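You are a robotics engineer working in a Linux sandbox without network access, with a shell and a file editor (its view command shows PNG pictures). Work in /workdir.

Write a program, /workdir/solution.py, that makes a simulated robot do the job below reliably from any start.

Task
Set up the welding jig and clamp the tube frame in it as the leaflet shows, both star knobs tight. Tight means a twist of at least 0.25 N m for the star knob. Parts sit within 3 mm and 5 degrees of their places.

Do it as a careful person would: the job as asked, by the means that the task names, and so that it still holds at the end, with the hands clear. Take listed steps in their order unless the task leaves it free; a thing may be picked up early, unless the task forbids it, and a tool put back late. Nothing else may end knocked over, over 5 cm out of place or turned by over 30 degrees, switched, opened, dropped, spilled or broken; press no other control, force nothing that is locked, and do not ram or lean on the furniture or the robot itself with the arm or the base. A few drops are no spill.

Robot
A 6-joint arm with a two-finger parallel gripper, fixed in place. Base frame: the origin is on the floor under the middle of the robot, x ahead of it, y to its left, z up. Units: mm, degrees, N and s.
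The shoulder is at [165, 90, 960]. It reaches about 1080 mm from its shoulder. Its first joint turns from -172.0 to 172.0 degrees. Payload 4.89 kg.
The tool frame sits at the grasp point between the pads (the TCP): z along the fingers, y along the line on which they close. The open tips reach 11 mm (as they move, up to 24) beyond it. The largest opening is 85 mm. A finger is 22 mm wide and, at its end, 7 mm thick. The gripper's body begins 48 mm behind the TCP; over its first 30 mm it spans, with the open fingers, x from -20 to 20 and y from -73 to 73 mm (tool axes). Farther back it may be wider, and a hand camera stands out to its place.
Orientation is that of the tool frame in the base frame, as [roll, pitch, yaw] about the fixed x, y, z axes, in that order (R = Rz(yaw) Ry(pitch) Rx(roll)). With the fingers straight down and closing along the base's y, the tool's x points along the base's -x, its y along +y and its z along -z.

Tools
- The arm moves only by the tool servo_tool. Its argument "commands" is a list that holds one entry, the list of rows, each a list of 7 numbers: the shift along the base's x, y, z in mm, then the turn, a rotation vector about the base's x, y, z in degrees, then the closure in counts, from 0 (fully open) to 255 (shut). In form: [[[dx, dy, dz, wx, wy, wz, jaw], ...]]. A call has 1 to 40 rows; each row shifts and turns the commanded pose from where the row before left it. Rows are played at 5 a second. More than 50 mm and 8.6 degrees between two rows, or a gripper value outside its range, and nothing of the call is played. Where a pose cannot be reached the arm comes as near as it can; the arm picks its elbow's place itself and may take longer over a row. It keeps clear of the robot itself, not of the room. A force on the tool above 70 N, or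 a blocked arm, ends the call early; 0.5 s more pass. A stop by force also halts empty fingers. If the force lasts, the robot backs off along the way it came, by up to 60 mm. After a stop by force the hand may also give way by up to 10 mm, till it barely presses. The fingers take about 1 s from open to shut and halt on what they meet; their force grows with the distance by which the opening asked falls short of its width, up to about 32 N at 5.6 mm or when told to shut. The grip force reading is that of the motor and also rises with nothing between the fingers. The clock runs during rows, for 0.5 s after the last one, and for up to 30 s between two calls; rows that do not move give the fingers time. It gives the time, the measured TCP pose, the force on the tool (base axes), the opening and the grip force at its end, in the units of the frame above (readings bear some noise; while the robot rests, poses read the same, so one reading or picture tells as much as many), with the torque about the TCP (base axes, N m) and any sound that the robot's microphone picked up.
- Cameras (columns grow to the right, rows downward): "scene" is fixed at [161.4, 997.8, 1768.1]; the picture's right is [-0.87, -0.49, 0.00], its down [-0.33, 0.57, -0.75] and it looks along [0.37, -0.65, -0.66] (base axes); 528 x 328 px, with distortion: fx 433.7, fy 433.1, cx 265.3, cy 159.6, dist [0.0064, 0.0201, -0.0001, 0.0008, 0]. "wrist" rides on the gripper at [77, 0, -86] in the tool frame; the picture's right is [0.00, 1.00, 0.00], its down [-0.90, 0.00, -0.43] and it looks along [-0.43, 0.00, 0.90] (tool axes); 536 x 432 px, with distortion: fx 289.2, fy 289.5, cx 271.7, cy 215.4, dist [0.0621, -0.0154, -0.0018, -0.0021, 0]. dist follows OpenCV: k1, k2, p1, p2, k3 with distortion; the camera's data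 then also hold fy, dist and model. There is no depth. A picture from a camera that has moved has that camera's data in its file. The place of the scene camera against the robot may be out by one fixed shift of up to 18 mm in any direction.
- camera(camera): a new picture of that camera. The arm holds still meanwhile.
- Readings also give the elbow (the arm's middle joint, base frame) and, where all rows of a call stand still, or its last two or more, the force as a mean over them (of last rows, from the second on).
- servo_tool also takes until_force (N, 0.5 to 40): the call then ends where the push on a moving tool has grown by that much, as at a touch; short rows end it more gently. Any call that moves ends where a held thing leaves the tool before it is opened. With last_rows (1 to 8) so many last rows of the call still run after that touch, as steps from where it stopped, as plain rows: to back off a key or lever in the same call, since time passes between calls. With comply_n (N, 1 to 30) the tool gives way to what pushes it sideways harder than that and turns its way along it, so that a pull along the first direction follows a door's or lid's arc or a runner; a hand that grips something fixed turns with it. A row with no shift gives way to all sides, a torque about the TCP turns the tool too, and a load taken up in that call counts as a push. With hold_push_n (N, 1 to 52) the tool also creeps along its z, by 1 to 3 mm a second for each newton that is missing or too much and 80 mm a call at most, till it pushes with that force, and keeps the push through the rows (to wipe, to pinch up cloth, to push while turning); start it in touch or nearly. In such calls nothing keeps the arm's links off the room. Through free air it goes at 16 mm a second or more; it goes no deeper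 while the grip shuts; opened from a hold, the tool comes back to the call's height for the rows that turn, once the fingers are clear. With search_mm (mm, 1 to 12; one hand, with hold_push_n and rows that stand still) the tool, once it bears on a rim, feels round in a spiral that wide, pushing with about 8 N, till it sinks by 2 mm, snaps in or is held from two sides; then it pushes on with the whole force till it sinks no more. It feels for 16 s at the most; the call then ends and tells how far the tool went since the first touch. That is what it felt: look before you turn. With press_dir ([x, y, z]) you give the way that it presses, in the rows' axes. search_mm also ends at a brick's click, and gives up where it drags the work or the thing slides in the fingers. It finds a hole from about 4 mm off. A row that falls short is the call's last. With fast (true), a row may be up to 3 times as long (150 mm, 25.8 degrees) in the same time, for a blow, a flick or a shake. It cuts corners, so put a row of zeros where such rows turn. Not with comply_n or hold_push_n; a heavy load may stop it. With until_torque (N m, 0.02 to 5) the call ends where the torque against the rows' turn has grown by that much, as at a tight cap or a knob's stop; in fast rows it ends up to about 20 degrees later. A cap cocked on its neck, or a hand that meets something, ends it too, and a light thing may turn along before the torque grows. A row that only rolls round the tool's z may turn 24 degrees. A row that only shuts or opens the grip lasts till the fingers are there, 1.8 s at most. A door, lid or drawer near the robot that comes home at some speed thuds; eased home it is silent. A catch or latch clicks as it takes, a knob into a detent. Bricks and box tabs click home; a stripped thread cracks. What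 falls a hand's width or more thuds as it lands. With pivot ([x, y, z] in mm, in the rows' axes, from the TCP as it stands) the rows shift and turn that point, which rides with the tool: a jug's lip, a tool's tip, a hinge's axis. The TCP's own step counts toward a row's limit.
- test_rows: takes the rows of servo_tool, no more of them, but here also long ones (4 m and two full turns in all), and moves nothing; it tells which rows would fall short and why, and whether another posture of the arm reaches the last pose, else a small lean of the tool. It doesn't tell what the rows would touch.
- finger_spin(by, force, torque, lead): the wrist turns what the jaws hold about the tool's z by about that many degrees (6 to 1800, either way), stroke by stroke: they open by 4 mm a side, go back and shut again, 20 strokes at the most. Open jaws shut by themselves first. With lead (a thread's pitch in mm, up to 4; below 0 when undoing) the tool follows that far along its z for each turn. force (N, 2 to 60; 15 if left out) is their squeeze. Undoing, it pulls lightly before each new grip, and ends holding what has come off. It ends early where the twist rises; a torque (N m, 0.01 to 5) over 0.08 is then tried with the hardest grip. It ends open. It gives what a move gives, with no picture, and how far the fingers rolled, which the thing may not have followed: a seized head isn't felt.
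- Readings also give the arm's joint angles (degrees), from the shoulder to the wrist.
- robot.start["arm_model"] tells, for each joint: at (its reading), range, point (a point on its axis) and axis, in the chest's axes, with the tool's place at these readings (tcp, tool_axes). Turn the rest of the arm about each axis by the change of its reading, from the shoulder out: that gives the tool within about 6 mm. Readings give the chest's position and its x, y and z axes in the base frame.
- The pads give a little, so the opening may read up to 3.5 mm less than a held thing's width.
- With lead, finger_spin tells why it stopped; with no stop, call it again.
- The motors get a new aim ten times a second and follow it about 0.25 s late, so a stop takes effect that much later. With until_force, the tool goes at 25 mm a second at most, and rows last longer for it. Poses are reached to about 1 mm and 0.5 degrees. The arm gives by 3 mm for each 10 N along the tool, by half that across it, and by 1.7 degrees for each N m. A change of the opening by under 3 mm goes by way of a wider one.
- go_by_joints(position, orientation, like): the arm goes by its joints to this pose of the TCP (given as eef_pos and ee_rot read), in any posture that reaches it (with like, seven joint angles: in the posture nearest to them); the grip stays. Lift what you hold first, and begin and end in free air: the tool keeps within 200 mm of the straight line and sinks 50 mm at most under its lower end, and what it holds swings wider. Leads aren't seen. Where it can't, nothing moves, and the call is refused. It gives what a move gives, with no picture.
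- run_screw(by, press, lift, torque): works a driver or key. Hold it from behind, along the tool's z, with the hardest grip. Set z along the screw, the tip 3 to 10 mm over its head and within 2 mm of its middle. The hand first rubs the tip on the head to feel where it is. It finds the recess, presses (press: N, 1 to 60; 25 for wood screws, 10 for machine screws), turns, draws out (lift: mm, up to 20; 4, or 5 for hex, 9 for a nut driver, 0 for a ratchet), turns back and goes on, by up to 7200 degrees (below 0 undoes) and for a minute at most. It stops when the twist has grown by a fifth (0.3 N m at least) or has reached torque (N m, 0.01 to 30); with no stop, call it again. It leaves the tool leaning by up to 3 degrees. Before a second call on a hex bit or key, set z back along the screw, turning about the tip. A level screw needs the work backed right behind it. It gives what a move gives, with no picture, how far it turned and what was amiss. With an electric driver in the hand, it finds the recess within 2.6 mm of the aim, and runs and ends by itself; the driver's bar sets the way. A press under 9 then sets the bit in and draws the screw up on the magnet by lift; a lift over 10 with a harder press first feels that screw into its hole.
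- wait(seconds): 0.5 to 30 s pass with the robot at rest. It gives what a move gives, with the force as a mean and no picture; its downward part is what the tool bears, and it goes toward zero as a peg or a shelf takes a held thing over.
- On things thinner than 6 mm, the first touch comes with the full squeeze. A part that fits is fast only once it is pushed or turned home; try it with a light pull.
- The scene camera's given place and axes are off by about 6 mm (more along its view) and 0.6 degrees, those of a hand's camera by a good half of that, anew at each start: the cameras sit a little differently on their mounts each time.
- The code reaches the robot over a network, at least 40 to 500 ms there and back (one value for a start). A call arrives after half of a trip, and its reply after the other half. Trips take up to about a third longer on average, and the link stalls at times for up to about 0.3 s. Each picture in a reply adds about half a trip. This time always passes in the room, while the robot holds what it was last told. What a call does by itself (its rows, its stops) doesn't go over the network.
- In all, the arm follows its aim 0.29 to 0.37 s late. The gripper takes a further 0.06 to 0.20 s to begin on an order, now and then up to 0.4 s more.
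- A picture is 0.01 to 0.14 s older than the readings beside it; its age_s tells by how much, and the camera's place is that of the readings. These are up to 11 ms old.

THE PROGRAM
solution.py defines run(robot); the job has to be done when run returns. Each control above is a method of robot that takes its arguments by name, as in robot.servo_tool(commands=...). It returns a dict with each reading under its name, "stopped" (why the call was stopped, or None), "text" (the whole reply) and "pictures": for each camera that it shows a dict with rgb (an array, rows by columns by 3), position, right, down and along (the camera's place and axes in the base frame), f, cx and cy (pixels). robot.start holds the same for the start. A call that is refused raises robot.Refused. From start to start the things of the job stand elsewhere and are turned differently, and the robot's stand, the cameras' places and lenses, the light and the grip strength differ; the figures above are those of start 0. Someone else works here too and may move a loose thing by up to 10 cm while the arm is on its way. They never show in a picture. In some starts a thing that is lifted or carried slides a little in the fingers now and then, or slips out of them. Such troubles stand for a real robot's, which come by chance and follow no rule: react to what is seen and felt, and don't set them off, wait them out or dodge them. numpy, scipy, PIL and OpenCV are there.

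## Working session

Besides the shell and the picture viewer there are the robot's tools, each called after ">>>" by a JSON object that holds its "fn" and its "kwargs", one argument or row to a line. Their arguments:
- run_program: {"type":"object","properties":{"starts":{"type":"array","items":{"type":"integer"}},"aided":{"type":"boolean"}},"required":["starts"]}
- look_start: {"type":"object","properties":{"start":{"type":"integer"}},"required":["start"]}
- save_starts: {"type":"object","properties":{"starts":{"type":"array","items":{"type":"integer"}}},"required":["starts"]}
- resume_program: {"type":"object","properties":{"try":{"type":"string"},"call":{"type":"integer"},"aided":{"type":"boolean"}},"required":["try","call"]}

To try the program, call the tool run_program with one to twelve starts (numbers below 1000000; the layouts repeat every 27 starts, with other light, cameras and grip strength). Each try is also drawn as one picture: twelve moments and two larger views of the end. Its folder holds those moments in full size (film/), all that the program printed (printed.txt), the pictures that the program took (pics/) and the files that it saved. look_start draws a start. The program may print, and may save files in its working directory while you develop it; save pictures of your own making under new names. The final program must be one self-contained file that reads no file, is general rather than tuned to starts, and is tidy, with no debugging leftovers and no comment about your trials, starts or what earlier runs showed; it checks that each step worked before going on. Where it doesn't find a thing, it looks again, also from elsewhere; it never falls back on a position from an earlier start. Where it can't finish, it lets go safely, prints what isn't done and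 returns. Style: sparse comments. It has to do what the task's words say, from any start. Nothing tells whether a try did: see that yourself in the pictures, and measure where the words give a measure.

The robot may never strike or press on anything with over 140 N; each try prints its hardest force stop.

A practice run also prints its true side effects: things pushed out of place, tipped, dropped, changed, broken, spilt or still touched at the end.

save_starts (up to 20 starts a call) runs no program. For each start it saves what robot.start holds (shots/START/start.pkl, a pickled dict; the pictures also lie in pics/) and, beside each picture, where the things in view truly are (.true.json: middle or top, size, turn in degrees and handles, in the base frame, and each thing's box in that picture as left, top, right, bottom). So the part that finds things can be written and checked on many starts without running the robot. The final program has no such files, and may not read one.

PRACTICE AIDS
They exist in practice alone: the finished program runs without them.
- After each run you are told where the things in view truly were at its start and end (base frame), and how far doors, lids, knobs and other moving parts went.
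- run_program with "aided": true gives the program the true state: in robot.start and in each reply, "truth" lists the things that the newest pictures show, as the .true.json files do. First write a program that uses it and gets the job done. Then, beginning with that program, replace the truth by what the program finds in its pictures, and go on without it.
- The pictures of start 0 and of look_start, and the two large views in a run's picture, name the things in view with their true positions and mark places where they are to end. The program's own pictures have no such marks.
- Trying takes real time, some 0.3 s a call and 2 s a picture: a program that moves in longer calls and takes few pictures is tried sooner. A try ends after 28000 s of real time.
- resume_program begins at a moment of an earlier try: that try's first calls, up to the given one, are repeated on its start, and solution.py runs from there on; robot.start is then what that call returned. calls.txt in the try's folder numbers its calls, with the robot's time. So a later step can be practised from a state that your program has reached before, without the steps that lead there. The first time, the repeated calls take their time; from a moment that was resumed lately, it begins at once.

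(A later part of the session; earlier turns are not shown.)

View /workdir/tmp/a.png

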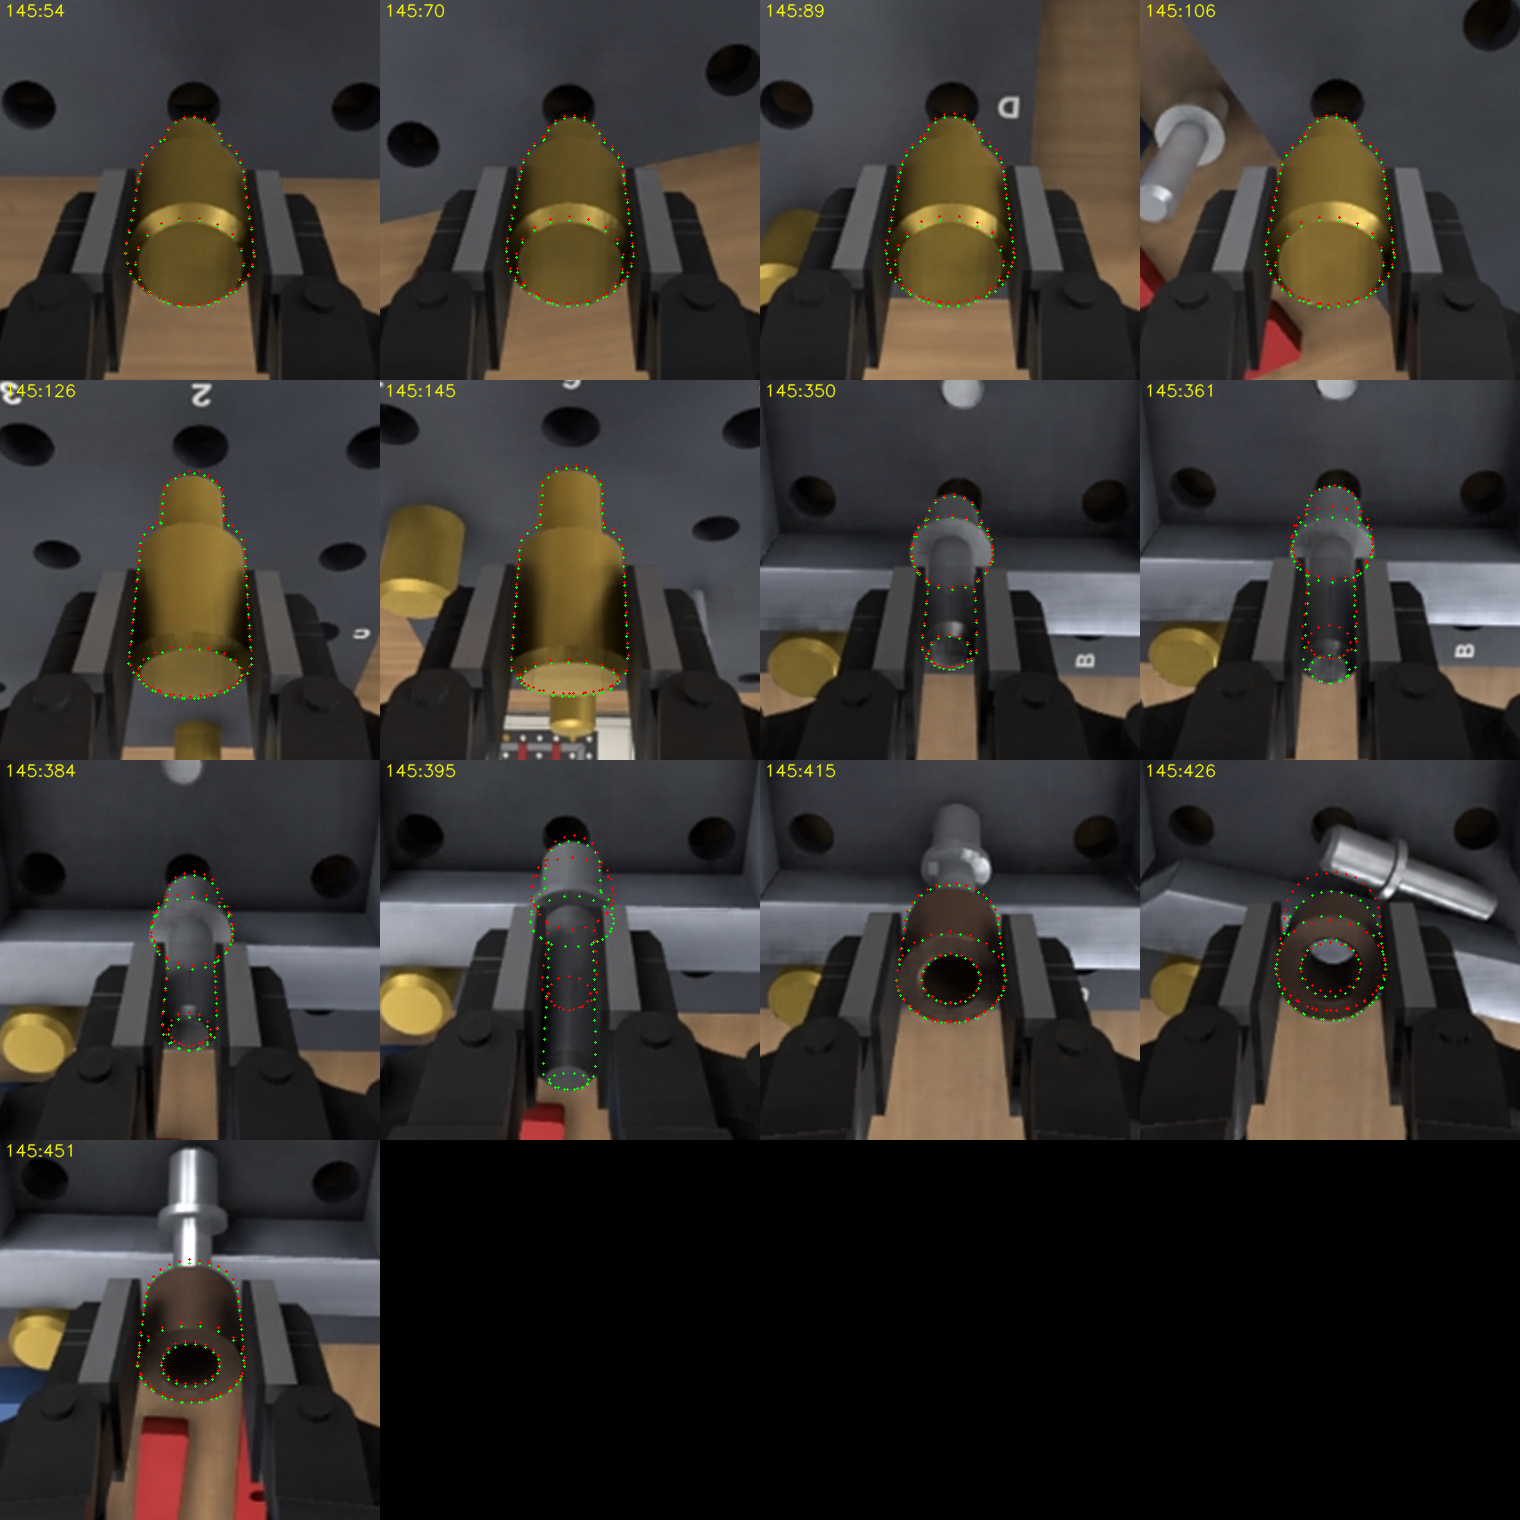

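```bash
cd /workdir && ls && wc -l src/*.py && cat src/a_base.py src/b_plate.py
```

```text
build.py
data
dev.py
devtail.py
ed.py
exp_survey.py
explib.py
exptail.py
geo.py
lint.py
par.sh
pics
runs
sheet.py
shots
solution.py
src
start0
summ.py
t1.py
t10.py
t11.py
t12.py
t13.py
t14.py
t15.py
t16.py
t17.py
t18.py
t19.py
t2.py
t20.py
t21.py
t22.py
t23.py
t24.py
t25.py
t26.py
t27.py
t28.py
t29.py
t3.py
t30.py
t31.py
t32.py
t33.py
t34.py
t35.py
t36.py
t37.py
t38.py
t39.py
t4.py
t40.py
t41.py
t42.py
t43.py
t44.py
t45.py
t46.py
t47.py
t48.py
t5.py
t50.py
t51.py
t52.py
t53.py
t54.py
t55.py
t56.py
t57.py
t58.py
t59.py
t6.py
t60.py
t61.py
t62.py
t63.py
t64.py
t65.py
t7.py
t8.py
t9.py
tl.sh
tmp
   238 src/a_base.py
   119 src/b_plate.py
   195 src/c_kinds.py
   369 src/d_find.py
   111 src/e_bench.py
    61 src/f_match.py
   170 src/m_arm.py
   305 src/n_plan.py
    71 src/o_survey.py
   207 src/p_job.py
   256 src/q_job.py
    15 src/z_run.py
  2117 total
"""Sets up the welding jig as its leaflet shows and clamps the tube frame in it."""
import contextlib
import functools
import itertools
from dataclasses import dataclass, field

import cv2
import numpy as np
from scipy import ndimage
from scipy.optimize import least_squares
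from scipy.spatial import ConvexHull, cKDTree
from scipy.spatial.transform import Rotation

UP = np.array([0.0, 0.0, 1.0])
TOOL_DOWN = np.diag([-1.0, 1.0, -1.0])
CAMERA_AT = np.array([76.8, 0.0, -86.3])
CAMERA_LEAN = 25.5

# The jig's frame: origin in the middle of the plate's top, x from row A to row E, y from column 7 to column 1.
PITCH = 50.0
HOLE_RADIUS = 8.0
PLATE_HALF = np.array([125.0, 175.0])
PLATE_HEIGHT = 32.0
ROWS = "ABCDE"
STUDS = ("C3", "C5")
THREAD_PITCH = 1.5
WORK_AREA = ((-196.0, 400.0), (-680.0, 680.0))
HOLES = [r + str(c) for r in ROWS for c in range(1, 8) if r + str(c) not in STUDS]


class Trouble(Exception):
    """A step could not be done."""


class Missing(Trouble):
    """A part is nowhere on the bench."""


class OutOfReach(Trouble):
    """The arm could not come all the way to a pose."""


def unit(v):
    v = np.asarray(v, float)
    return v / np.maximum(np.linalg.norm(v, axis=-1, keepdims=True), 1e-9)


def cross(a, b):
    return np.array([a[1] * b[2] - a[2] * b[1], a[2] * b[0] - a[0] * b[2], a[0] * b[1] - a[1] * b[0]])


def turn(axis, degrees):
    return Rotation.from_rotvec(unit(axis) * np.radians(degrees)).as_matrix()


def turn_between(a, b):
    """Rotation vector in degrees that takes orientation a to b."""
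    return Rotation.from_matrix(b @ a.T).as_rotvec(degrees=True)


def heading(v):
    return np.degrees(np.arctan2(v[1], v[0]))


def wrap(degrees, period=360.0):
    return (degrees + period / 2) % period - period / 2


def level(degrees):
    return np.array([np.cos(np.radians(degrees)), np.sin(np.radians(degrees)), 0.0])


def tool_axes(yaw, lean=0.0):
    """Fingers down, camera facing along yaw; a positive lean swings the fingers that way."""
    return turn(UP, yaw) @ turn([0, 1, 0], -lean) @ TOOL_DOWN


def ring(radius, z=0.0, n=24):
    a = np.arange(n) * 2 * np.pi / n
    return np.c_[radius * np.cos(a), radius * np.sin(a), np.full(n, float(z))]


def box(xs, ys, zs):
    return np.array(list(itertools.product(xs, ys, zs)), float)


def hole_at(name):
    return np.array([(ROWS.index(name[0]) - 2) * PITCH, (4 - int(name[1])) * PITCH, 0.0])


@dataclass
class Pose:
    p: np.ndarray
    R: np.ndarray = field(default_factory=lambda: np.eye(3))

    def __call__(self, points):
        return np.asarray(points, float) @ self.R.T + self.p

    def __matmul__(self, other):
        return Pose(self(other.p), self.R @ other.R)

    def inverse(self):
        return Pose(-self.R.T @ self.p, self.R.T)

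    def moved(self, shift):
        return Pose(self.p + shift, self.R)


CAMERA = Pose(CAMERA_AT, turn([0, 1, 0], -CAMERA_LEAN) @ turn(UP, 90))


def tip_reach(opening):
    """How far the finger tips reach beyond the TCP at this opening."""
    return min(np.sqrt(57.0 ** 2 - (opening / 2 - 5.0) ** 2) - 32.0, 24.0)


def hand_blocks(opening):
    """Convex blocks, in the tool frame, that together cover the fingers and the gripper's body."""
    w, tip = opening / 2, tip_reach(opening)
    blocks = []
    for s in (-1, 1):
        pad = box((-11, 11), (s * w, s * (w + 7)), (tip,))
        root = box((-11, 11), (s * w, s * (w + 14)), (tip - 38,))
        joint = box((-14, 14), (s * (w - 1), s * (w + 31)), (tip - 44, tip - 56))
        knuckle = box((-20, 20), (s * 6, s * 73), (-70, -85))
        blocks += [np.vstack([pad, root]), np.vstack([root, joint]), np.vstack([joint, knuckle])]
    return blocks + [box((-20, 20), (-32, 32), (-48, -85))]


class View:
    """One picture of the wrist camera, with its pose corrected by the calibrated mount error."""

    def __init__(self, picture, mount, opening):
        self.rgb = np.asarray(picture["rgb"], np.float32)
        self.size = np.array(self.rgb.shape[1::-1])
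        self.focal = np.array([picture["f"], picture.get("fy", picture["f"])], float)
        self.centre = np.array([picture["cx"], picture["cy"]], float)
        self.dist = np.array(picture.get("dist", np.zeros(5)), float)
        axes = np.array([picture["right"], picture["down"], picture["along"]], float).T
        self.given = Pose(np.array(picture["position"], float), Rotation.from_matrix(axes).as_matrix())
        self.remount(mount)
        self.tool = self.given @ CAMERA.inverse()
        self.clear = 1 - cv2.dilate(self.draw([self.tool(b) for b in hand_blocks(opening)]), np.ones((7, 7)))

    def remount(self, mount):
        self.pose = self.given @ Pose(mount[:3], Rotation.from_rotvec(mount[3:], degrees=True).as_matrix())

    def project(self, points):
        q = (np.asarray(points, float) - self.pose.p) @ self.pose.R
        xy = q[..., :2] / np.maximum(q[..., 2:], 1.0)
        x, y = xy[..., 0], xy[..., 1]
        r2 = np.minimum(x * x + y * y, 2.0)
        k1, k2, p1, p2, k3 = self.dist
        gain = 1 + r2 * (k1 + r2 * (k2 + r2 * k3))
        xc, yc = np.clip(x, -1.5, 1.5), np.clip(y, -1.5, 1.5)
        u = x * gain + 2 * p1 * xc * yc + p2 * (r2 + 2 * xc * xc)
        v = y * gain + p1 * (r2 + 2 * yc * yc) + 2 * p2 * xc * yc
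        return np.clip(np.stack([u, v], -1) * self.focal + self.centre, -4000, 4000)

    def rays(self, pixels):
        matrix = np.array([[self.focal[0], 0, self.centre[0]], [0, self.focal[1], self.centre[1]], [0, 0, 1]])
        xy = cv2.undistortPoints(np.array(pixels, float).reshape(-1, 1, 2), matrix, self.dist)[:, 0]
        return unit(np.c_[xy, np.ones(len(xy))] @ self.pose.R.T)

    def on_level(self, pixels, z):
        d = self.rays(pixels)
        return self.pose.p + d * ((z - self.pose.p[2]) / np.minimum(d[:, 2], -1e-3))[:, None]

    def sample(self, image, pixels):
        uv = np.asarray(pixels, np.float32)
        grid = uv if uv.ndim == 3 else uv.reshape(-1, 1, 2)
        out = cv2.remap(image, grid[..., 0], grid[..., 1], cv2.INTER_LINEAR, borderMode=cv2.BORDER_CONSTANT)
        return out.reshape(uv.shape[:-1] + image.shape[2:])

    def sees(self, pixels):
        return self.sample(self.clear.astype(np.float32), pixels) > 0.99

    def frames(self, points):
        """Which of the points fall within the picture."""
        pixels = self.project(points)
        ahead = (points - self.pose.p) @ self.pose.R[:, 2] > 20
        return ahead & np.all((pixels > 0) & (pixels < self.size), -1)

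    def slopes(self):
        """The colour gradients along the rows and the columns, against the local brightness."""
        smooth = cv2.GaussianBlur(self.rgb, (0, 0), 1.0)
        scale = 8 * (0.05 * cv2.blur(self.rgb.mean(2), (7, 7))[..., None] + 1.5)
        return [cv2.Sobel(smooth, cv2.CV_32F, *order) / scale for order in ((1, 0), (0, 1))]

    def sight(self):
        """The direction of each pixel's ray."""
        coarse = np.mgrid[0:self.size[1] + 8:8, 0:self.size[0] + 8:8][::-1].transpose(1, 2, 0)
        rays = self.rays(coarse).reshape(coarse.shape[:2] + (3,)).astype(np.float32)
        return self.sample(rays, np.mgrid[0:self.size[1], 0:self.size[0]][::-1].transpose(1, 2, 0) / 8)

    def cover(self, things):
        """Mask of the pixels whose rays meet one of these large things."""
        rays = self.sight[::2, ::2]
        ends = self.pose.p + 3000 * rays.reshape(-1, 3)
        hit = np.any([thing.hides(self.pose.p, ends) for thing in things], 0).reshape(rays.shape[:2])
        return cv2.resize(hit.astype(np.uint8), tuple(map(int, self.size)), interpolation=cv2.INTER_NEAREST)

    def draw(self, blocks):
        """Mask of the pixels that these convex blocks cover."""
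        mask = np.zeros(self.rgb.shape[:2], np.uint8)
        for block in blocks:
            hull = cv2.convexHull(np.round(self.project(block) * 16).astype(np.int32))
            cv2.fillConvexPoly(mask, hull, 1, shift=4)
        return mask

    def edges(self, pixels, normals, reach, image=None, steepest=np.inf):
        """Offset along each normal to the strongest colour step within reach, and that step's strength.

        With steepest at 0, only steps from light to dark count.
        """
        steps = np.arange(-reach - 1.0, reach + 1.01, 0.25)
        lines = pixels[:, None] + normals[:, None] * steps[None, :, None]
        values = self.sample(self.rgb if image is None else image, lines)
        slope = ndimage.gaussian_filter1d(values.reshape(len(pixels), len(steps), -1), 2.5, axis=1, order=1)
        strength = 4 * np.linalg.norm(np.minimum(slope, steepest), axis=2)
        best = 4 + np.argmax((strength * np.exp(-0.25 * (steps / reach) ** 2))[:, 4:-4], axis=1)
        i = np.arange(len(pixels))
        before, at, after = strength[i, best - 1], strength[i, best], strength[i, best + 1]
        bend = before - 2 * at + after
        offset = steps[best] + 0.25 * np.clip(0.5 * (before - after) / np.minimum(bend, -1e-6), -1, 1)
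        good = (best > 4) & (best < len(steps) - 5) & self.sees(lines[:, 0]) & self.sees(lines[:, -1])
        return offset, np.where(good, at, 0.0)


def outward_normals(outline):
    """Unit normals of a closed pixel outline that runs round a convex or star-shaped figure."""
    tangent = np.roll(outline, -1, -2) - np.roll(outline, 1, -2)
    normals = unit(np.stack([tangent[..., 1], -tangent[..., 0]], -1))
    outward = np.sum(normals * (outline - outline.mean(-2, keepdims=True)), (-1, -2), keepdims=True)
    return normals * np.sign(outward)


def dark_spots(view, z):
    """Places on the level z that look like holes in a dark grey plate."""
    step = 2.0
    middle = view.on_level([view.centre], z)[0]
    offsets = np.arange(-550, 551, step)
    grid = np.dstack(np.meshgrid(middle[0] + offsets, middle[1] + offsets, indexing="ij") + (np.full((len(offsets),) * 2, z),))
    pixels = view.project(grid)
    colour = view.sample(view.rgb, pixels) + 6.0
    shade = np.log(colour.mean(2))
    around = cv2.medianBlur(np.clip(shade * 45, 0, 255).astype(np.uint8), 17) / 45.0
    depth = around - cv2.GaussianBlur(shade, (0, 0), 1.6)
    wide = cv2.GaussianBlur(colour, (0, 0), 7.0)
    grey = np.log(wide.max(2) / wide.min(2)) < 0.55
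    seen = cv2.erode(view.sees(pixels).astype(np.uint8), np.ones((11, 11))) > 0
    peaks = (depth == ndimage.maximum_filter(depth, 13)) & (depth > 0.25) & grey & seen
    return grid[peaks][:, :2]


def find_plate(view, z):
    """The hole lattice in a picture: (pose, holes matched, whether all rows and columns show), or None."""
    spots = dark_spots(view, z)
    best = None
    for a, b in itertools.combinations(range(len(spots)), 2):
        if abs(np.linalg.norm(spots[b] - spots[a]) - PITCH) > 5:
            continue
        origin, along = complex(*spots[a]), complex(*(spots[b] - spots[a]))
        places = spots[:, 0] + 1j * spots[:, 1]
        for span in (1.6, 3.2, 7.5):
            cells = (places - origin) / along
            whole = np.round(cells)
            near = (np.abs(cells - whole) < 0.12) & (np.abs(cells) < span)
            if near.sum() < 4:
                break
            along, origin = np.linalg.lstsq(np.c_[whole[near], np.ones(near.sum())], places[near], rcond=None)[0]
        else:
            if best is None or near.sum() > len(best[0]):
                best = whole[near], origin, along
    if best is None or len(best[0]) < 12:
        return None
    cells, origin, along = best
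    windows = []
    for quarter, i, j in itertools.product((1, 1j), range(-7, 8), range(-7, 8)):
        local = (cells - complex(i, j)) / quarter
        inside = local[(np.abs(local.real) < 2.5) & (np.abs(local.imag) < 3.5)]
        if len(inside):
            windows.append((len(inside), -abs(inside.mean()), complex(i, j), quarter, inside))
    count, _, middle, quarter, inside = max(windows, key=lambda w: w[:2])
    centre, across = origin + along * middle, along * quarter
    complete = count >= 25 and np.ptp(inside.real) > 3.5 and np.ptp(inside.imag) > 5.5
    z = view.pose.p[2] - (view.pose.p[2] - z) * PITCH / abs(along)
    centre = view.pose.p[:2] + (np.array([centre.real, centre.imag]) - view.pose.p[:2]) * PITCH / abs(along)
    yaw = np.degrees(np.angle(across))
    if level(yaw)[:2] @ centre < 0:
        yaw += 180
    return Pose(np.r_[centre, z], turn(UP, yaw)), count, complete


def hole_spots(view, jig):
    """Rough middles of the holes in the picture, as (points in the jig's frame, pixels)."""
    spots = dark_spots(view, jig.p[2])
    spots, places = np.c_[spots, np.full(len(spots), jig.p[2])], np.array([hole_at(name) for name in HOLES])
    distances, nearest = cKDTree(jig(places)).query(spots)
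    near = distances < 0.36 * PITCH
    return places[nearest[near]], view.project(spots[near])


def hole_rims(view, jig, reach):
    """Exact middles of the holes in the picture, as (points in the jig's frame, pixels)."""
    places, pixels = [], []
    grey = view.rgb.mean(2)
    for name in HOLES:
        outline = view.project(jig(hole_at(name) + ring(HOLE_RADIUS)))
        normals = outward_normals(outline)
        shift = np.zeros(2)
        for search in (reach, 2.0):
            offset, strength = view.edges(outline + shift, normals, search, grey)
            good = strength > max(0.3 * np.median(strength), 2.0)
            if good.sum() < 21:
                break
            design = np.c_[normals, np.ones(len(normals))][good]
            answer = np.linalg.lstsq(design, offset[good], rcond=None)[0]
            shift = shift + answer[:2]
        else:
            if np.std(design @ answer - offset[good]) < 0.25 and abs(answer[2]) < 0.8:
                places.append(hole_at(name))
                pixels.append(view.project(jig(hole_at(name))) + shift)
    return np.reshape(places, (-1, 3)), np.reshape(pixels, (-1, 2))


def calibrate(views, jig, mount):
    """Fits the jig's pose and the camera's mount error to the holes in these pictures."""
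    def unpack(x):
        for view in views:
            view.remount(x[4:])
        return Pose(x[:3], turn(UP, x[3]))

    def misfit(x):
        pose = unpack(x)
        errors = [(v.project(pose(places)) - pixels).ravel() for v, (places, pixels) in zip(views, found)]
        return np.concatenate(errors + [x[4:7] * 0.1, x[7:] * 1.0])

    x = np.r_[jig.p, heading(jig.R[:, 0]), mount]
    for reach in (None, None, 6.0, 4.0, 2.5):
        found = [hole_rims(view, unpack(x), reach) if reach else hole_spots(view, unpack(x)) for view in views]
        fit = least_squares(misfit, x, loss="soft_l1", f_scale=0.3)
        x = fit.x
    return unpack(x), x[4:], [len(places) for places, _ in found], np.percentile(np.abs(fit.fun), 80)


def jig_offset(view, jig):
    """The small level shift by which the holes in this picture differ from where they are expected."""
    offset = np.zeros(3)
    for reach in (4.0, 2.5):
        places, pixels = hole_rims(view, jig.moved(offset), reach)
        if len(places) < 3:
            return np.zeros(3)
        offset = np.median(view.on_level(pixels, jig.p[2]) - jig(places), 0)
    return offset
```

```bash
cd /workdir && cat src/m_arm.py src/p_job.py
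```

```text
class Arm:
    """Moves the tool, keeps track of its pose and takes pictures."""

    ROLL_LIMIT = 168.0

    def __init__(self, robot):
        self.robot = robot
        self.mount = np.zeros(6)
        self.bias = np.zeros(3)
        self.jaw = 0.0
        self.note(robot.start)
        self.aim = self.pose
        model = robot.start["arm_model"]
        base, shoulder, _, elbow, wrist1, wrist2, wrist3 = np.array(model["point"], float)
        side, along = np.array(model["axis"][1], float), np.array(model["tool_axes"][2], float)
        span = lambda v: np.linalg.norm(v - side * (v @ side))
        self.base = base + robot.start["chest position"]
        self.links = span(elbow - shoulder), span(wrist1 - elbow)
        self.side_offset = (wrist2 - base) @ side
        self.hand_length = (model["tcp"] - wrist2) @ along
        self.wrist_length = np.linalg.norm(wrist3 - wrist2 - along * ((wrist3 - wrist2) @ along))

    def note(self, reply):
        self.reply = reply
        self.pose = Pose(np.array(reply["eef_pos"], float) + self.bias,
                         Rotation.from_euler("xyz", reply["ee_rot"], degrees=True).as_matrix())
        self.opening = float(reply["opening"])
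        return reply

    def call(self, control, **arguments):
        try:
            return getattr(self.robot, control)(**arguments)
        except self.robot.Refused as refusal:
            raise Trouble(f"the robot refused a call: {refusal}") from refusal

    def wait(self, seconds):
        self.note(self.call("wait", seconds=seconds))

    def rebase(self, shift):
        """Makes the pose readings agree with the camera's."""
        self.bias = self.bias + shift
        self.pose, self.aim = self.pose.moved(shift), self.aim.moved(shift)

    def wrist(self, p, along):
        """For a tool at p pointing along: the fifth joint's axis, the wrist's place from the shoulder, the side axis."""
        centre = p - self.hand_length * along - self.base
        radius = max(np.hypot(*centre[:2]), self.side_offset + 1)
        side = level(heading(centre) - np.degrees(np.arcsin(self.side_offset / radius)) + 90)
        axis = unit(cross(along, side))
        return axis, centre - self.wrist_length * axis - self.side_offset * side, side

    def joints(self, pose):
        """The middles of the two wrist joints that hang beside the hand at this pose."""
        _, wrist, side = self.wrist(pose.p, pose.R[:, 2])
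        return self.base + wrist + np.outer((0, self.side_offset), side)

    def roll(self, pose):
        """The last joint's angle at this pose."""
        axis = self.wrist(pose.p, pose.R[:, 2])[0]
        return np.degrees(np.arctan2(axis @ pose.R[:, 1], -axis @ pose.R[:, 0]))

    def stretch(self, pose):
        """The share of its full length to which the arm is stretched at this pose."""
        return np.linalg.norm(self.wrist(pose.p, pose.R[:, 2])[1]) / sum(self.links)

    def reaches(self, pose, limit=0.99):
        _, wrist, side = self.wrist(pose.p, pose.R[:, 2])
        outward = cross(side, UP) @ wrist
        return (self.stretch(pose) < limit and outward > 220 and abs(side @ pose.R[:, 2]) < 0.85
                and abs(self.roll(pose)) < self.ROLL_LIMIT)

    def within_reach(self, pose):
        """This pose, drawn in or pushed out on its level where it is too far or too near for the arm."""
        outward = level(self.facing(pose.p))
        return next(filter(self.reaches, (pose.moved(far * outward) for far in sorted(range(-120, 121, 10), key=abs))), pose)

    def path(self, start, goal, step=45.0, swing=8.0):
        """Poses from start to goal: straight in space, with the last joint turning evenly within its range."""
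        rolls = self.roll(start), self.roll(goal)

        def at(t):
            p = start.p + t * (goal.p - start.p)
            along = unit((1 - t) * start.R[:, 2] + t * goal.R[:, 2])
            x = turn(along, rolls[0] + t * (rolls[1] - rolls[0])) @ -self.wrist(p, along)[0]
            return Pose(p, np.c_[x, cross(along, x), along])

        probes = [at(t) for t in np.linspace(0, 1, 9)]
        angle = 8 * max(np.linalg.norm(turn_between(a.R, b.R)) for a, b in zip(probes, probes[1:]))
        count = int(max(np.linalg.norm(goal.p - start.p) / step, angle / swing)) + 1
        return [at((i + 1) / count) for i in range(count)]

    def play(self, poses, rest=0, **options):
        """Runs through these poses; returns why the arm stopped early, or None."""
        poses = list(poses) + [poses[-1]] * rest
        for first in range(0, len(poses), 40):
            chunk = poses[first:first + 40]
            rows = [np.r_[b.p - a.p, turn_between(a.R, b.R), self.jaw].tolist()
                    for a, b in zip([self.aim] + chunk, chunk)]
            reply = self.note(self.call("servo_tool", commands=[rows], **options))
            if not reply["stopped"] and not options and np.linalg.norm(self.pose.p - chunk[-1].p) > 3:
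                self.wait(1.0)
            if reply["stopped"] or np.linalg.norm(self.pose.p - chunk[-1].p) > 6:
                self.aim = self.pose
                return reply["stopped"] or "fell short"
            half_turn = Rotation.from_rotvec(turn_between(chunk[-1].R, self.pose.R) / 2, degrees=True)
            self.aim = Pose((chunk[-1].p + self.pose.p) / 2, half_turn.as_matrix() @ chunk[-1].R)
        return None

    def route(self, goals, step=45.0):
        poses = [self.aim]
        for goal in goals:
            poses += self.path(poses[-1], goal, step)
        return poses[1:]

    def move(self, *goals, step=45.0, **options):
        return self.play(self.route(goals, step), **options)

    def go(self, *goals, step=45.0):
        """A move through free air, which has to arrive."""
        why = self.move(*goals, step=step)
        if why == "fell short":
            why = self.move(goals[-1], step=step)
        if why:
            raise (OutOfReach if why == "fell short" else Trouble)(f"the arm stopped on its way: {why}")

    def settle(self, goal, within=0.3):
        """Corrects the small error that a move leaves."""
        for _ in range(4):
            error = goal.p - self.pose.p
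            if np.hypot(*error[:2]) < within and abs(error[2]) < 2 and np.linalg.norm(turn_between(goal.R, self.pose.R)) < 0.3:
                break
            self.aim = self.pose
            self.move(goal, rest=1)
        self.aim = self.pose

    def set_opening(self, width):
        self.jaw = float(np.clip((85.2 - width) / 0.337, 0, 255))

    def fingers(self, width):
        """Opens or shuts the fingers with the arm at rest."""
        self.set_opening(width)
        self.note(self.call("servo_tool", commands=[[[0.0] * 6 + [self.jaw]] * 2]))

    def spin(self, degrees, **options):
        """Turns what the fingers hold along a thread; returns why that ended early, or None."""
        self.note(self.call("finger_spin", by=degrees, lead=float(np.sign(degrees)) * THREAD_PITCH, **options))
        self.aim = self.pose
        return self.reply["stopped"]

    def look(self):
        picture = self.call("camera", camera="wrist")["pictures"]["wrist"]
        return View(picture, self.mount, self.opening)

    def look_from(self, pose, go=None):
        """A picture from this pose, or from as near to it as the arm can come."""
        with contextlib.suppress(OutOfReach):
            (go or self.go)(self.within_reach(pose))
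        return self.look()

    def facing(self, point):
        return heading(np.asarray(point) - self.base)


def camera_pose(target, distance, yaw, pitch):
    """Tool pose that puts target a little above the picture's middle, seen at pitch degrees from straight down."""
    axes = tool_axes(yaw, pitch + 10 - CAMERA_LEAN)
    sight = level(yaw) * np.sin(np.radians(pitch)) - UP * np.cos(np.radians(pitch))
    return Pose(target - distance * sight - axes @ CAMERA_AT, axes)



# Where a tube is first set down, seen from its place: off its stops and clear of the other tubes' ends.
ROOMY = {LONG_TUBE: Pose(-2.5 * Y), SHORT_TUBE: Pose(np.array([-11.6, 5.6, 0]), turn(UP, -8))}
TWIST = 0.45
FAR_SPOTS = ((330, -330), (330, -580), (100, -640), (-120, -620), (-130, -120), (-130, 120), (-120, 620), (100, 620),
             (330, 560), (330, 320), (220, 120), (220, -120))


class Handler:
    """Finds, takes, carries and sets down the loose parts."""

    def __init__(self, arm, bench):
        self.arm, self.bench = arm, bench
        self.planner = Planner(arm, bench)
        self.held = None
        self.width = 0.0
        self.last_seen = {}

    def travel(self, goal):
        self.arm.go(*self.planner.way(goal, self.held), step=20 if self.held else 45)

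    def overview(self, tool):
        """A pose over this grip from which a long part shows from end to end."""
        return self.planner.raised(Pose(tool([45, 0, -185]), tool.R), None)

    def pictures(self, spots, *how):
        self.arm.set_opening(85)
        return survey(self.arm, self.bench.jig, self.travel, self.planner.roomy, spots, *how)

    def study(self, thing):
        """Forgets how a thing lies and works that out anew, from three sides."""
        spot = self.bench.jig.inverse()(thing.centre)[:2]
        self.last_seen[thing.kind] = thing.centre
        views = [view for swing, steepest in ((70, 32), (-70, 32), (0, 8))
                 for view in self.pictures([spot], 320 if thing.kind.long else 250, swing, steepest)]
        if views:
            self.bench.loose = [other for other in self.bench.loose if other is not thing]
            self.bench.observe(views)

    def search(self, kind):
        """Looks for a missing part: first round where it was last, then all over the bench."""
        bench = self.bench
        spot = bench.jig.inverse()(self.last_seen.get(kind, bench.jig.p))[:2]
        around = np.clip(spot + ring(140, 0, 5)[:, :2], (-130, -600), (330, 600))
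        for spots, *how in (([spot], 360), (around, 300), (SURVEY_SPOTS, 390), (FAR_SPOTS, 330), (SURVEY_SPOTS, 330, 70, 26)):
            views = self.pictures(spots, *how) if bench.lacks(kind) else []
            for thing in bench.observe(views) if views else ():
                if thing.kind is kind and thing in bench.loose:
                    self.study(thing)

    def inspect(self, thing, pose):
        self.arm.set_opening(85)
        self.travel(pose)
        self.last_seen[thing.kind] = thing.centre
        new = self.bench.observe([self.arm.look()], focus=thing)
        if thing not in self.bench.loose:
            for other in new:
                if other.kind is thing.kind and other in self.bench.loose:
                    self.study(other)
            raise Trouble(f"the {thing.kind.name} is no longer where it was")

    def take(self, thing, goal, rough=False):
        """Looks at the thing from close by and grips it in a way that suits the goal; returns that plan."""
        planner = self.planner
        plan = planner.plan(thing, goal, rough)
        if plan and thing.kind.long:
            self.inspect(thing, self.overview(plan.pick))
            plan = planner.plan(thing, goal, rough)
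        if plan:
            self.inspect(thing, planner.standoff(plan.pick))
            plan = planner.plan(thing, goal, rough)
        if not plan:
            raise Trouble(f"there is no room to grip the {thing.kind.name}")
        if not self.grip(thing, plan):
            self.study(thing)
            raise Trouble(f"the fingers missed the {thing.kind.name}")
        self.bench.loose.remove(thing)
        return plan

    def grip(self, thing, plan):
        """Closes the fingers on the thing; False, with the hand drawn back, if that fails."""
        arm, standoff = self.arm, self.planner.standoff(plan.pick)
        arm.set_opening(plan.open_to_pick)
        if np.linalg.norm(arm.aim.p - standoff.p) > 25 or np.linalg.norm(turn_between(arm.aim.R, standoff.R)) > 10:
            self.travel(standoff)
        else:
            arm.play(arm.route([standoff]), rest=2)
        blocked = arm.move(plan.pick, step=5, until_force=6) and (plan.pick.p - arm.pose.p) @ plan.pick.R[:, 2] > 3
        if not blocked:
            arm.settle(plan.pick, 0.8)
            arm.fingers(0)
        if blocked or abs(arm.opening - plan.grip.width) > 4.5:
            self.planner.failed.append(plan.pick)
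            self.withdraw(plan.open_to_pick)
            return False
        nominal = plan.grip.tool.inverse()
        measured = arm.pose.inverse() @ plan.pick @ nominal
        self.held = Thing(thing.kind, Pose(np.array([measured.p[0], nominal.p[1], measured.p[2]]), nominal.R))
        self.width = arm.opening
        return True

    def withdraw(self, opening):
        arm = self.arm
        arm.fingers(opening)
        self.held = None
        arm.go(self.planner.standoff(arm.aim, 30), step=10)
        arm.go(self.planner.standoff(arm.aim, 45), step=25)

    def holding(self):
        return self.held is not None and self.arm.opening > 0.6 * self.width

    def check_hold(self):
        if not self.holding():
            raise Trouble(f"the {self.held.kind.name} has left the fingers")

    def put(self, plan):
        return plan.put @ plan.grip.tool.inverse() @ self.held.pose.inverse()

    def lower(self, tool, above, beyond):
        """Lowers the load till it bears; returns by how much it stops short of this pose."""
        if not self.arm.move(tool.moved(above * UP), step=10, until_force=8):
            self.arm.settle(tool.moved(above * UP), 0.4)
            self.arm.move(tool.moved(-beyond * UP), step=2.5, until_force=8)
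        self.check_hold()
        return self.arm.pose.p[2] - tool.p[2]

    def set_down(self, plan):
        """Leaves the load on the bench top; returns it as a loose thing."""
        self.travel(plan.put.moved(30 * UP))
        self.check_hold()
        thing = Thing(self.held.kind, plan.put @ plan.grip.tool.inverse())
        if self.lower(self.put(plan), 6, 20) > 12:
            self.bench.unknown.append(thing)
            raise Trouble(f"something is in the way where the {thing.kind.name} was to stand")
        self.withdraw(plan.open_to_leave)
        self.bench.loose.append(thing)
        return thing

    def shift(self, thing, place):
        """Puts a loose thing down at another place on the bench."""
        self.study(self.set_down(self.take(thing, place, rough=True)))

    def park(self):
        """Leaves the load, as it is held now, on a free part of the bench top."""
        self.arm.go(self.planner.raised(self.arm.aim, self.held), step=10)
        self.check_hold()
        plan = self.planner.parking(self.held, self.width)
        if not plan:
            raise Trouble(f"there is no room to put down the {self.held.kind.name}")
        self.study(self.set_down(plan))

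    def drag(self, thing):
        """Presses the finger tips on a thing that can't be gripped and draws it away from what hems it in."""
        arm, planner = self.arm, self.planner
        tool, shift = planner.dragging(thing) or (None, None)
        if not tool:
            raise Trouble(f"the {thing.kind.name} is out of the fingers' reach")
        arm.set_opening(0)
        self.travel(planner.standoff(tool))
        arm.move(planner.standoff(tool, -8), step=4, until_force=4)
        arm.go(arm.aim.moved(-2 * UP))
        if arm.move(arm.aim.moved(shift), step=2.5, until_force=10):
            arm.go(arm.aim.moved(-2 * unit(shift)))
        self.withdraw(0)
        self.study(thing)

    def free(self, things, goal=None):
        """Shifts one of these things toward being ready for the goal, or a neighbour out of its way; whether it could."""
        gaps = {other: min(thing.gap(other.cloud(), 50) for thing in things) for other in self.bench.loose if other not in things}
        for thing in things + sorted((other for other in gaps if gaps[other] < 50), key=gaps.get):
            place = self.planner.stopover(thing, goal if thing in things else None)
            if place:
                self.shift(thing, place)
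                return True
        return False

    def choose(self, kind, goal):
        """A part of this kind that can go to the goal in one grip. If none can, one is made ready."""
        planner, bench = self.planner, self.bench
        for _ in range(8):
            if all(thing.kind is not kind for thing in bench.loose):
                self.search(kind)
            things = sorted((thing for thing in bench.loose if thing.kind is kind),
                            key=lambda thing: (not thing.upright, np.linalg.norm(thing.centre - self.arm.base)))
            if not things:
                raise Missing(f"no {kind.name} is to be seen")
            askew = [thing for thing in bench.loose if thing.askew]
            plans = [(plan.cost + np.linalg.norm(thing.centre - goal.p) / 500, thing) for thing in things
                     for plan in [planner.plan(thing, goal, limit=6)] if plan]
            place = askew and planner.stopover(askew[0])
            if place:
                self.shift(askew[0], place)
            elif plans:
                return min(plans, key=lambda option: option[0])[1]
            elif not self.free(things, goal):
                self.drag(things[0])
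        raise Trouble(f"no {kind.name} can be gripped")

    def empty_hand(self):
        """Puts down the load, or notes where it left the fingers."""
        if self.holding():
            self.park()
        elif self.held:
            self.last_seen[self.held.kind], self.held = self.arm.pose(self.held.centre), None
            self.arm.fingers(self.width + 5)
            self.arm.wait(2.0)
```

```bash
cd /workdir && cat src/q_job.py src/z_run.py
```

```text
class Job(Handler):
    """Mounts the parts in the leaflet's order and checks each of them."""

    def __init__(self, arm, bench):
        super().__init__(arm, bench)
        self.goals = {}
        self.unchecked = {}

    def open_places(self):
        return [(kind, place) for kind, places in PLACES.items() for place in places
                if not any(place is taken for taken in self.goals.values())]

    def aim_load(self, plan, slides):
        """Measures how the load sits in the fingers; returns the tool's pose that brings it to the plan's goal."""
        self.check_hold()
        view = self.arm.look()
        if self.held.kind not in TUBES:
            self.held.pose = seat_in_fingers(self.held, view, slides)
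        return self.put(plan).moved(jig_offset(view, self.bench.jig))

    def feel_in(self, tool):
        """Works a part that has caught on an edge down into its place; returns by how much it stops short."""
        arm = self.arm
        arm.play([arm.aim] * 3, hold_push_n=10, search_mm=4, press_dir=[0, 0, -1])
        arm.aim = arm.pose
        arm.move(Pose(np.r_[arm.pose.p[:2], tool.p[2] - 12], tool.R), step=2.5, until_force=8)
        self.check_hold()
        return arm.pose.p[2] - tool.p[2]

    def insert(self, plan):
        """Brings the load down into its hole, over its pin or between its stops."""
        kind, gripped = self.held.kind, self.held.pose
        bored, entered = kind not in TUBES, min(ENTRY[kind] - 7, 18)
        for attempt in range(4):
            self.held.pose = gripped
            self.travel(plan.put.moved((ENTRY[kind] + 20) * UP))
            tool = self.aim_load(plan, slides=attempt != 1)
            if not self.planner.wrist_clear(tool):
                continue
            short = self.lower(tool, ENTRY[kind] + 2, 12)
            if short > 2 and bored:
                short = self.feel_in(tool)
            if short < (4 if bored and attempt < 2 else entered):
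                return tool
            self.arm.go(tool.moved((ENTRY[kind] + 20) * UP), step=5)
        raise Trouble(f"the {kind.name} does not go into its place")

    def set_on_stud(self, plan):
        """Brings the knob down onto its thread. One that has slid in the fingers would not start straight."""
        gripped = self.held.pose
        self.travel(plan.put.moved((ENTRY[KNOB] + 20) * UP))
        tool = self.aim_load(plan, slides=False)
        slid = self.lower(tool, ENTRY[KNOB] + 2, 12) - ENTRY[KNOB]
        if not -3 < slid < 1.5:
            self.held.pose = gripped.moved(max(slid, 0) * UP)
            raise Trouble("the star knob does not meet its thread where it should")
        return tool

    def tighten(self, tool):
        """Screws the knob down; whether it took the full twist. Till the thread has a good hold, the fingers go back wide open."""
        arm = self.arm
        for _ in range(2):
            arm.spin(120, force=15)
            arm.fingers(self.width + 20)
            arm.go(Pose(np.r_[tool.p[:2], arm.pose.p[2]], tool.R))
        for _ in range(4):
            why = arm.spin(1800, force=15, torque=TWIST) or ""
            if "torque asked for" in why or arm.opening < self.width / 2 or arm.pose.p[2] < tool.p[2] - 3:
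                break
        return "torque asked for" in why

    def over(self, thing, other_side=False):
        """A pose from which the camera has a clear view of a mounted part."""
        yaws = heading(thing.pose.R[:, 0]) + np.array([0, 180]) if thing.kind.long else self.arm.facing(thing.centre) + np.array([0, 100])
        tools = sorted((Pose(thing.centre + 15 * UP, tool_axes(yaw)) for yaw in yaws), key=lambda tool: abs(self.arm.roll(tool)))
        tool = tools[1] if other_side and self.arm.reaches(tools[1]) else tools[0]
        return self.overview(tool) if thing.kind.long else self.planner.raised(self.planner.standoff(tool, 100), None)

    def measure(self, thing):
        """Corrects a mounted part's pose from a new picture; False if it isn't there."""
        self.arm.set_opening(85)
        for other_side in (False, True):
            self.travel(self.over(thing, other_side))
            view = self.arm.look()
            offset = jig_offset(view, self.bench.jig)
            seen = Thing(thing.kind, thing.pose.moved(offset))
            if seat_on_jig(seen, view) > 0.55:
                thing.pose = seen.pose.moved(-offset)
                return True
        return False

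    def errors(self, thing):
        """How far, in mm and degrees, a mounted part is from its place."""
        goal = self.bench.jig @ self.goals[thing]
        swing = wrap(heading(thing.pose.R[:, 0]) - heading(goal.R[:, 0]), 180) * thing.kind.long
        return np.linalg.norm(np.maximum(thing.pose.p - goal.p, [-np.inf, -np.inf, 0])), abs(swing)

    def nudge(self, thing):
        """Grips a part that sits near its place and moves it home."""
        arm, goal = self.arm, self.bench.jig @ self.goals[thing]
        plan = self.planner.correction(thing, goal @ Pose(0.3 * Y) if thing.kind in TUBES else goal)
        if plan and self.grip(thing, plan):
            tool = self.put(plan)
            if thing.kind.long:
                arm.move(tool, step=2, until_force=10)
                arm.settle(tool, 0.5)
            else:
                self.feel_in(tool)
            self.withdraw(plan.open_to_leave)
            thing.pose = goal

    def true_up(self, thing, within):
        """Checks a mounted part and corrects it. One that can't be corrected is marked to come off again."""
        clamped = thing.kind in (LONG_TUBE, CLAMP) and any(
            other.kind is KNOB and np.hypot(*(other.centre - thing.centre)[:2]) < 95 for other in self.bench.mounted)
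        slacks = (1,) if clamped or thing.kind is KNOB else (0, 0.3, 0.6, 1)
        for slack in slacks:
            if not self.measure(thing):
                self.forget(thing)
                raise Trouble(f"the {thing.kind.name} is not at its place")
            distance, swing = self.errors(thing)
            if distance < within + slack * (2.8 - within) and swing < 2.5 + 2 * slack:
                del self.unchecked[thing]
                return
            if slack < slacks[-1]:
                self.nudge(thing)
        thing.askew = True
        raise Trouble(f"the {thing.kind.name} does not sit in its place")

    def enter(self, thing, place):
        """Counts a part as mounted, pending its check."""
        self.bench.mounted.append(thing)
        self.goals[thing] = place
        self.unchecked[thing] = 1.2 if thing.kind in TUBES else 1.6

    def forget(self, thing):
        self.bench.mounted.remove(thing)
        del self.goals[thing]
        self.unchecked.pop(thing, None)
        self.last_seen[thing.kind] = thing.centre

    def doubt_frame(self):
        """Has the tubes and clamps checked anew before the work goes on."""
        for thing in self.bench.mounted:
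            if thing.kind.long:
                self.unchecked.setdefault(thing, 1.8)

    def mount(self, kind, place):
        goal = self.bench.jig @ place
        first = goal @ ROOMY[kind] if kind in TUBES else goal
        plan = self.take(self.choose(kind, first), first)
        tool = self.set_on_stud(plan) if kind is KNOB else self.insert(plan)
        thing = Thing(kind, first, askew=kind is KNOB and not self.tighten(tool))
        self.enter(thing, place)
        if kind in (SHORT_TUBE, BARREL, WASHER, KNOB) and all(other is not kind for other, _ in self.open_places()):
            self.doubt_frame()
        self.withdraw(plan.open_to_leave + 6 * (kind is KNOB))
        if thing.askew:
            raise Trouble("the star knob does not get tight")

    def take_off(self, thing):
        """Takes a mounted part out of the jig and leaves it on the bench top."""
        arm, plan = self.arm, self.planner.correction(thing, thing.pose)
        if not plan:
            raise Trouble(f"there is no room to take off the {thing.kind.name}")
        if not self.grip(thing, plan):
            self.forget(thing)
            raise Trouble(f"the fingers missed the {thing.kind.name}")
        thing.askew = True
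        if thing.kind is KNOB and not any("come off" in (arm.spin(-1800, force=30, torque=3 * TWIST) or "") for _ in range(4)):
            self.withdraw(plan.open_to_pick)
            raise Trouble("the star knob does not come off")
        self.forget(thing)
        self.park()

    def misfits(self, strays):
        """The mounted parts that sit wrong or hem in a stray, and all that the leaflet puts on after these or a missing one."""
        mounted = self.bench.mounted
        wrong = [thing for thing in mounted
                 if thing.askew or thing.kind is CLAMP and any(thing.gap(stray.cloud(), 30) < 30 for stray in strays)]
        kinds = [kind for kind, _ in self.open_places()] + [thing.kind for thing in wrong]
        first = min(map(KINDS.index, kinds), default=len(KINDS))
        return [thing for thing in mounted if thing in wrong or KINDS.index(thing.kind) > first]

    def advance(self):
        """Takes the next step: clears the jig of what doesn't belong there, checks a part or mounts one."""
        strays = [thing for thing in self.bench.loose if self.bench.on_jig(thing)]
        misfits = self.misfits(strays)
        if strays:
            self.doubt_frame()
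        if strays and self.free(strays):
            return
        if misfits:
            self.take_off(max(misfits, key=lambda thing: KINDS.index(thing.kind)))
        elif strays:
            self.drag(strays[0])
            raise Trouble(f"the {strays[0].kind.name} is caught in the jig")
        elif self.unchecked:
            self.true_up(*next(iter(self.unchecked.items())))
        else:
            self.mount(*self.open_places()[0])

    def reclaim(self, kind, place):
        """Counts a lost part as mounted if it has dropped into this place: it must show there and fill the fingers."""
        thing = Thing(kind, self.bench.jig @ place, askew=kind is KNOB)
        plan = self.measure(thing) and self.planner.correction(thing, thing.pose)
        if plan and self.grip(thing, plan):
            self.enter(thing, place)
            self.withdraw(plan.open_to_leave)

    def recount(self):
        """After a part is lost at the jig: is the frame still in place, and has the part dropped into its own?"""
        self.doubt_frame()
        for thing in list(self.unchecked):
            if not self.measure(thing):
                self.forget(thing)
        for kind, place in self.open_places():
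            if self.bench.lacks(kind) and np.hypot(*(self.last_seen.get(kind, np.inf) - self.bench.jig(place.p))[:2]) < 20:
                self.reclaim(kind, place)

    def recover(self):
        """Frees the hand and finds again what has gone astray."""
        self.empty_hand()
        if any(self.bench.lacks(kind) and self.bench.plate.covers(spot, 60) for kind, spot in self.last_seen.items()):
            self.recount()
        while self.last_seen:
            kind = next(iter(self.last_seen))
            self.search(kind)
            del self.last_seen[kind]

    def do(self):
        """Works through the leaflet; returns why it had to give up, or None."""
        mishaps, shaken, most = [], False, 0
        for _ in range(250):
            try:
                if shaken:
                    self.recover()
                shaken = False
                if not self.open_places() and not self.unchecked:
                    return None
                self.advance()
            except (Trouble, ValueError) as trouble:
                mishaps, shaken = mishaps + [trouble], True
                if len(mishaps) > 12 or sum(isinstance(mishap, Missing) for mishap in mishaps) > 1:
                    return trouble
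            if len(self.goals) > most and not self.unchecked:
                mishaps, most = [], len(self.goals)
        return Trouble("the work makes no headway")

    def stand_clear(self):
        """Leaves any load on the bench and lifts the hand away from the work."""
        self.empty_hand()
        self.arm.set_opening(85)
        self.travel(Pose(self.bench.jig([-40, 0, 260]), tool_axes(self.arm.facing(self.bench.jig.p))))


def run(robot):
    arm, job, faults = Arm(robot), None, []
    try:
        job = Job(arm, explore(arm))
        trouble = job.do()
        faults += [str(trouble)] if trouble else []
        job.stand_clear()
    except (Trouble, ValueError) as trouble:
        faults.append(str(trouble))
    left = [kind.name for kind, _ in job.open_places()] if job else [kind.name for kind in KINDS]
    if left:
        faults.append("still to be mounted: " + ", ".join(left))
    print("Not done: " + "; ".join(faults) if faults else "The frame is clamped in the jig and both knobs are tight.")
```

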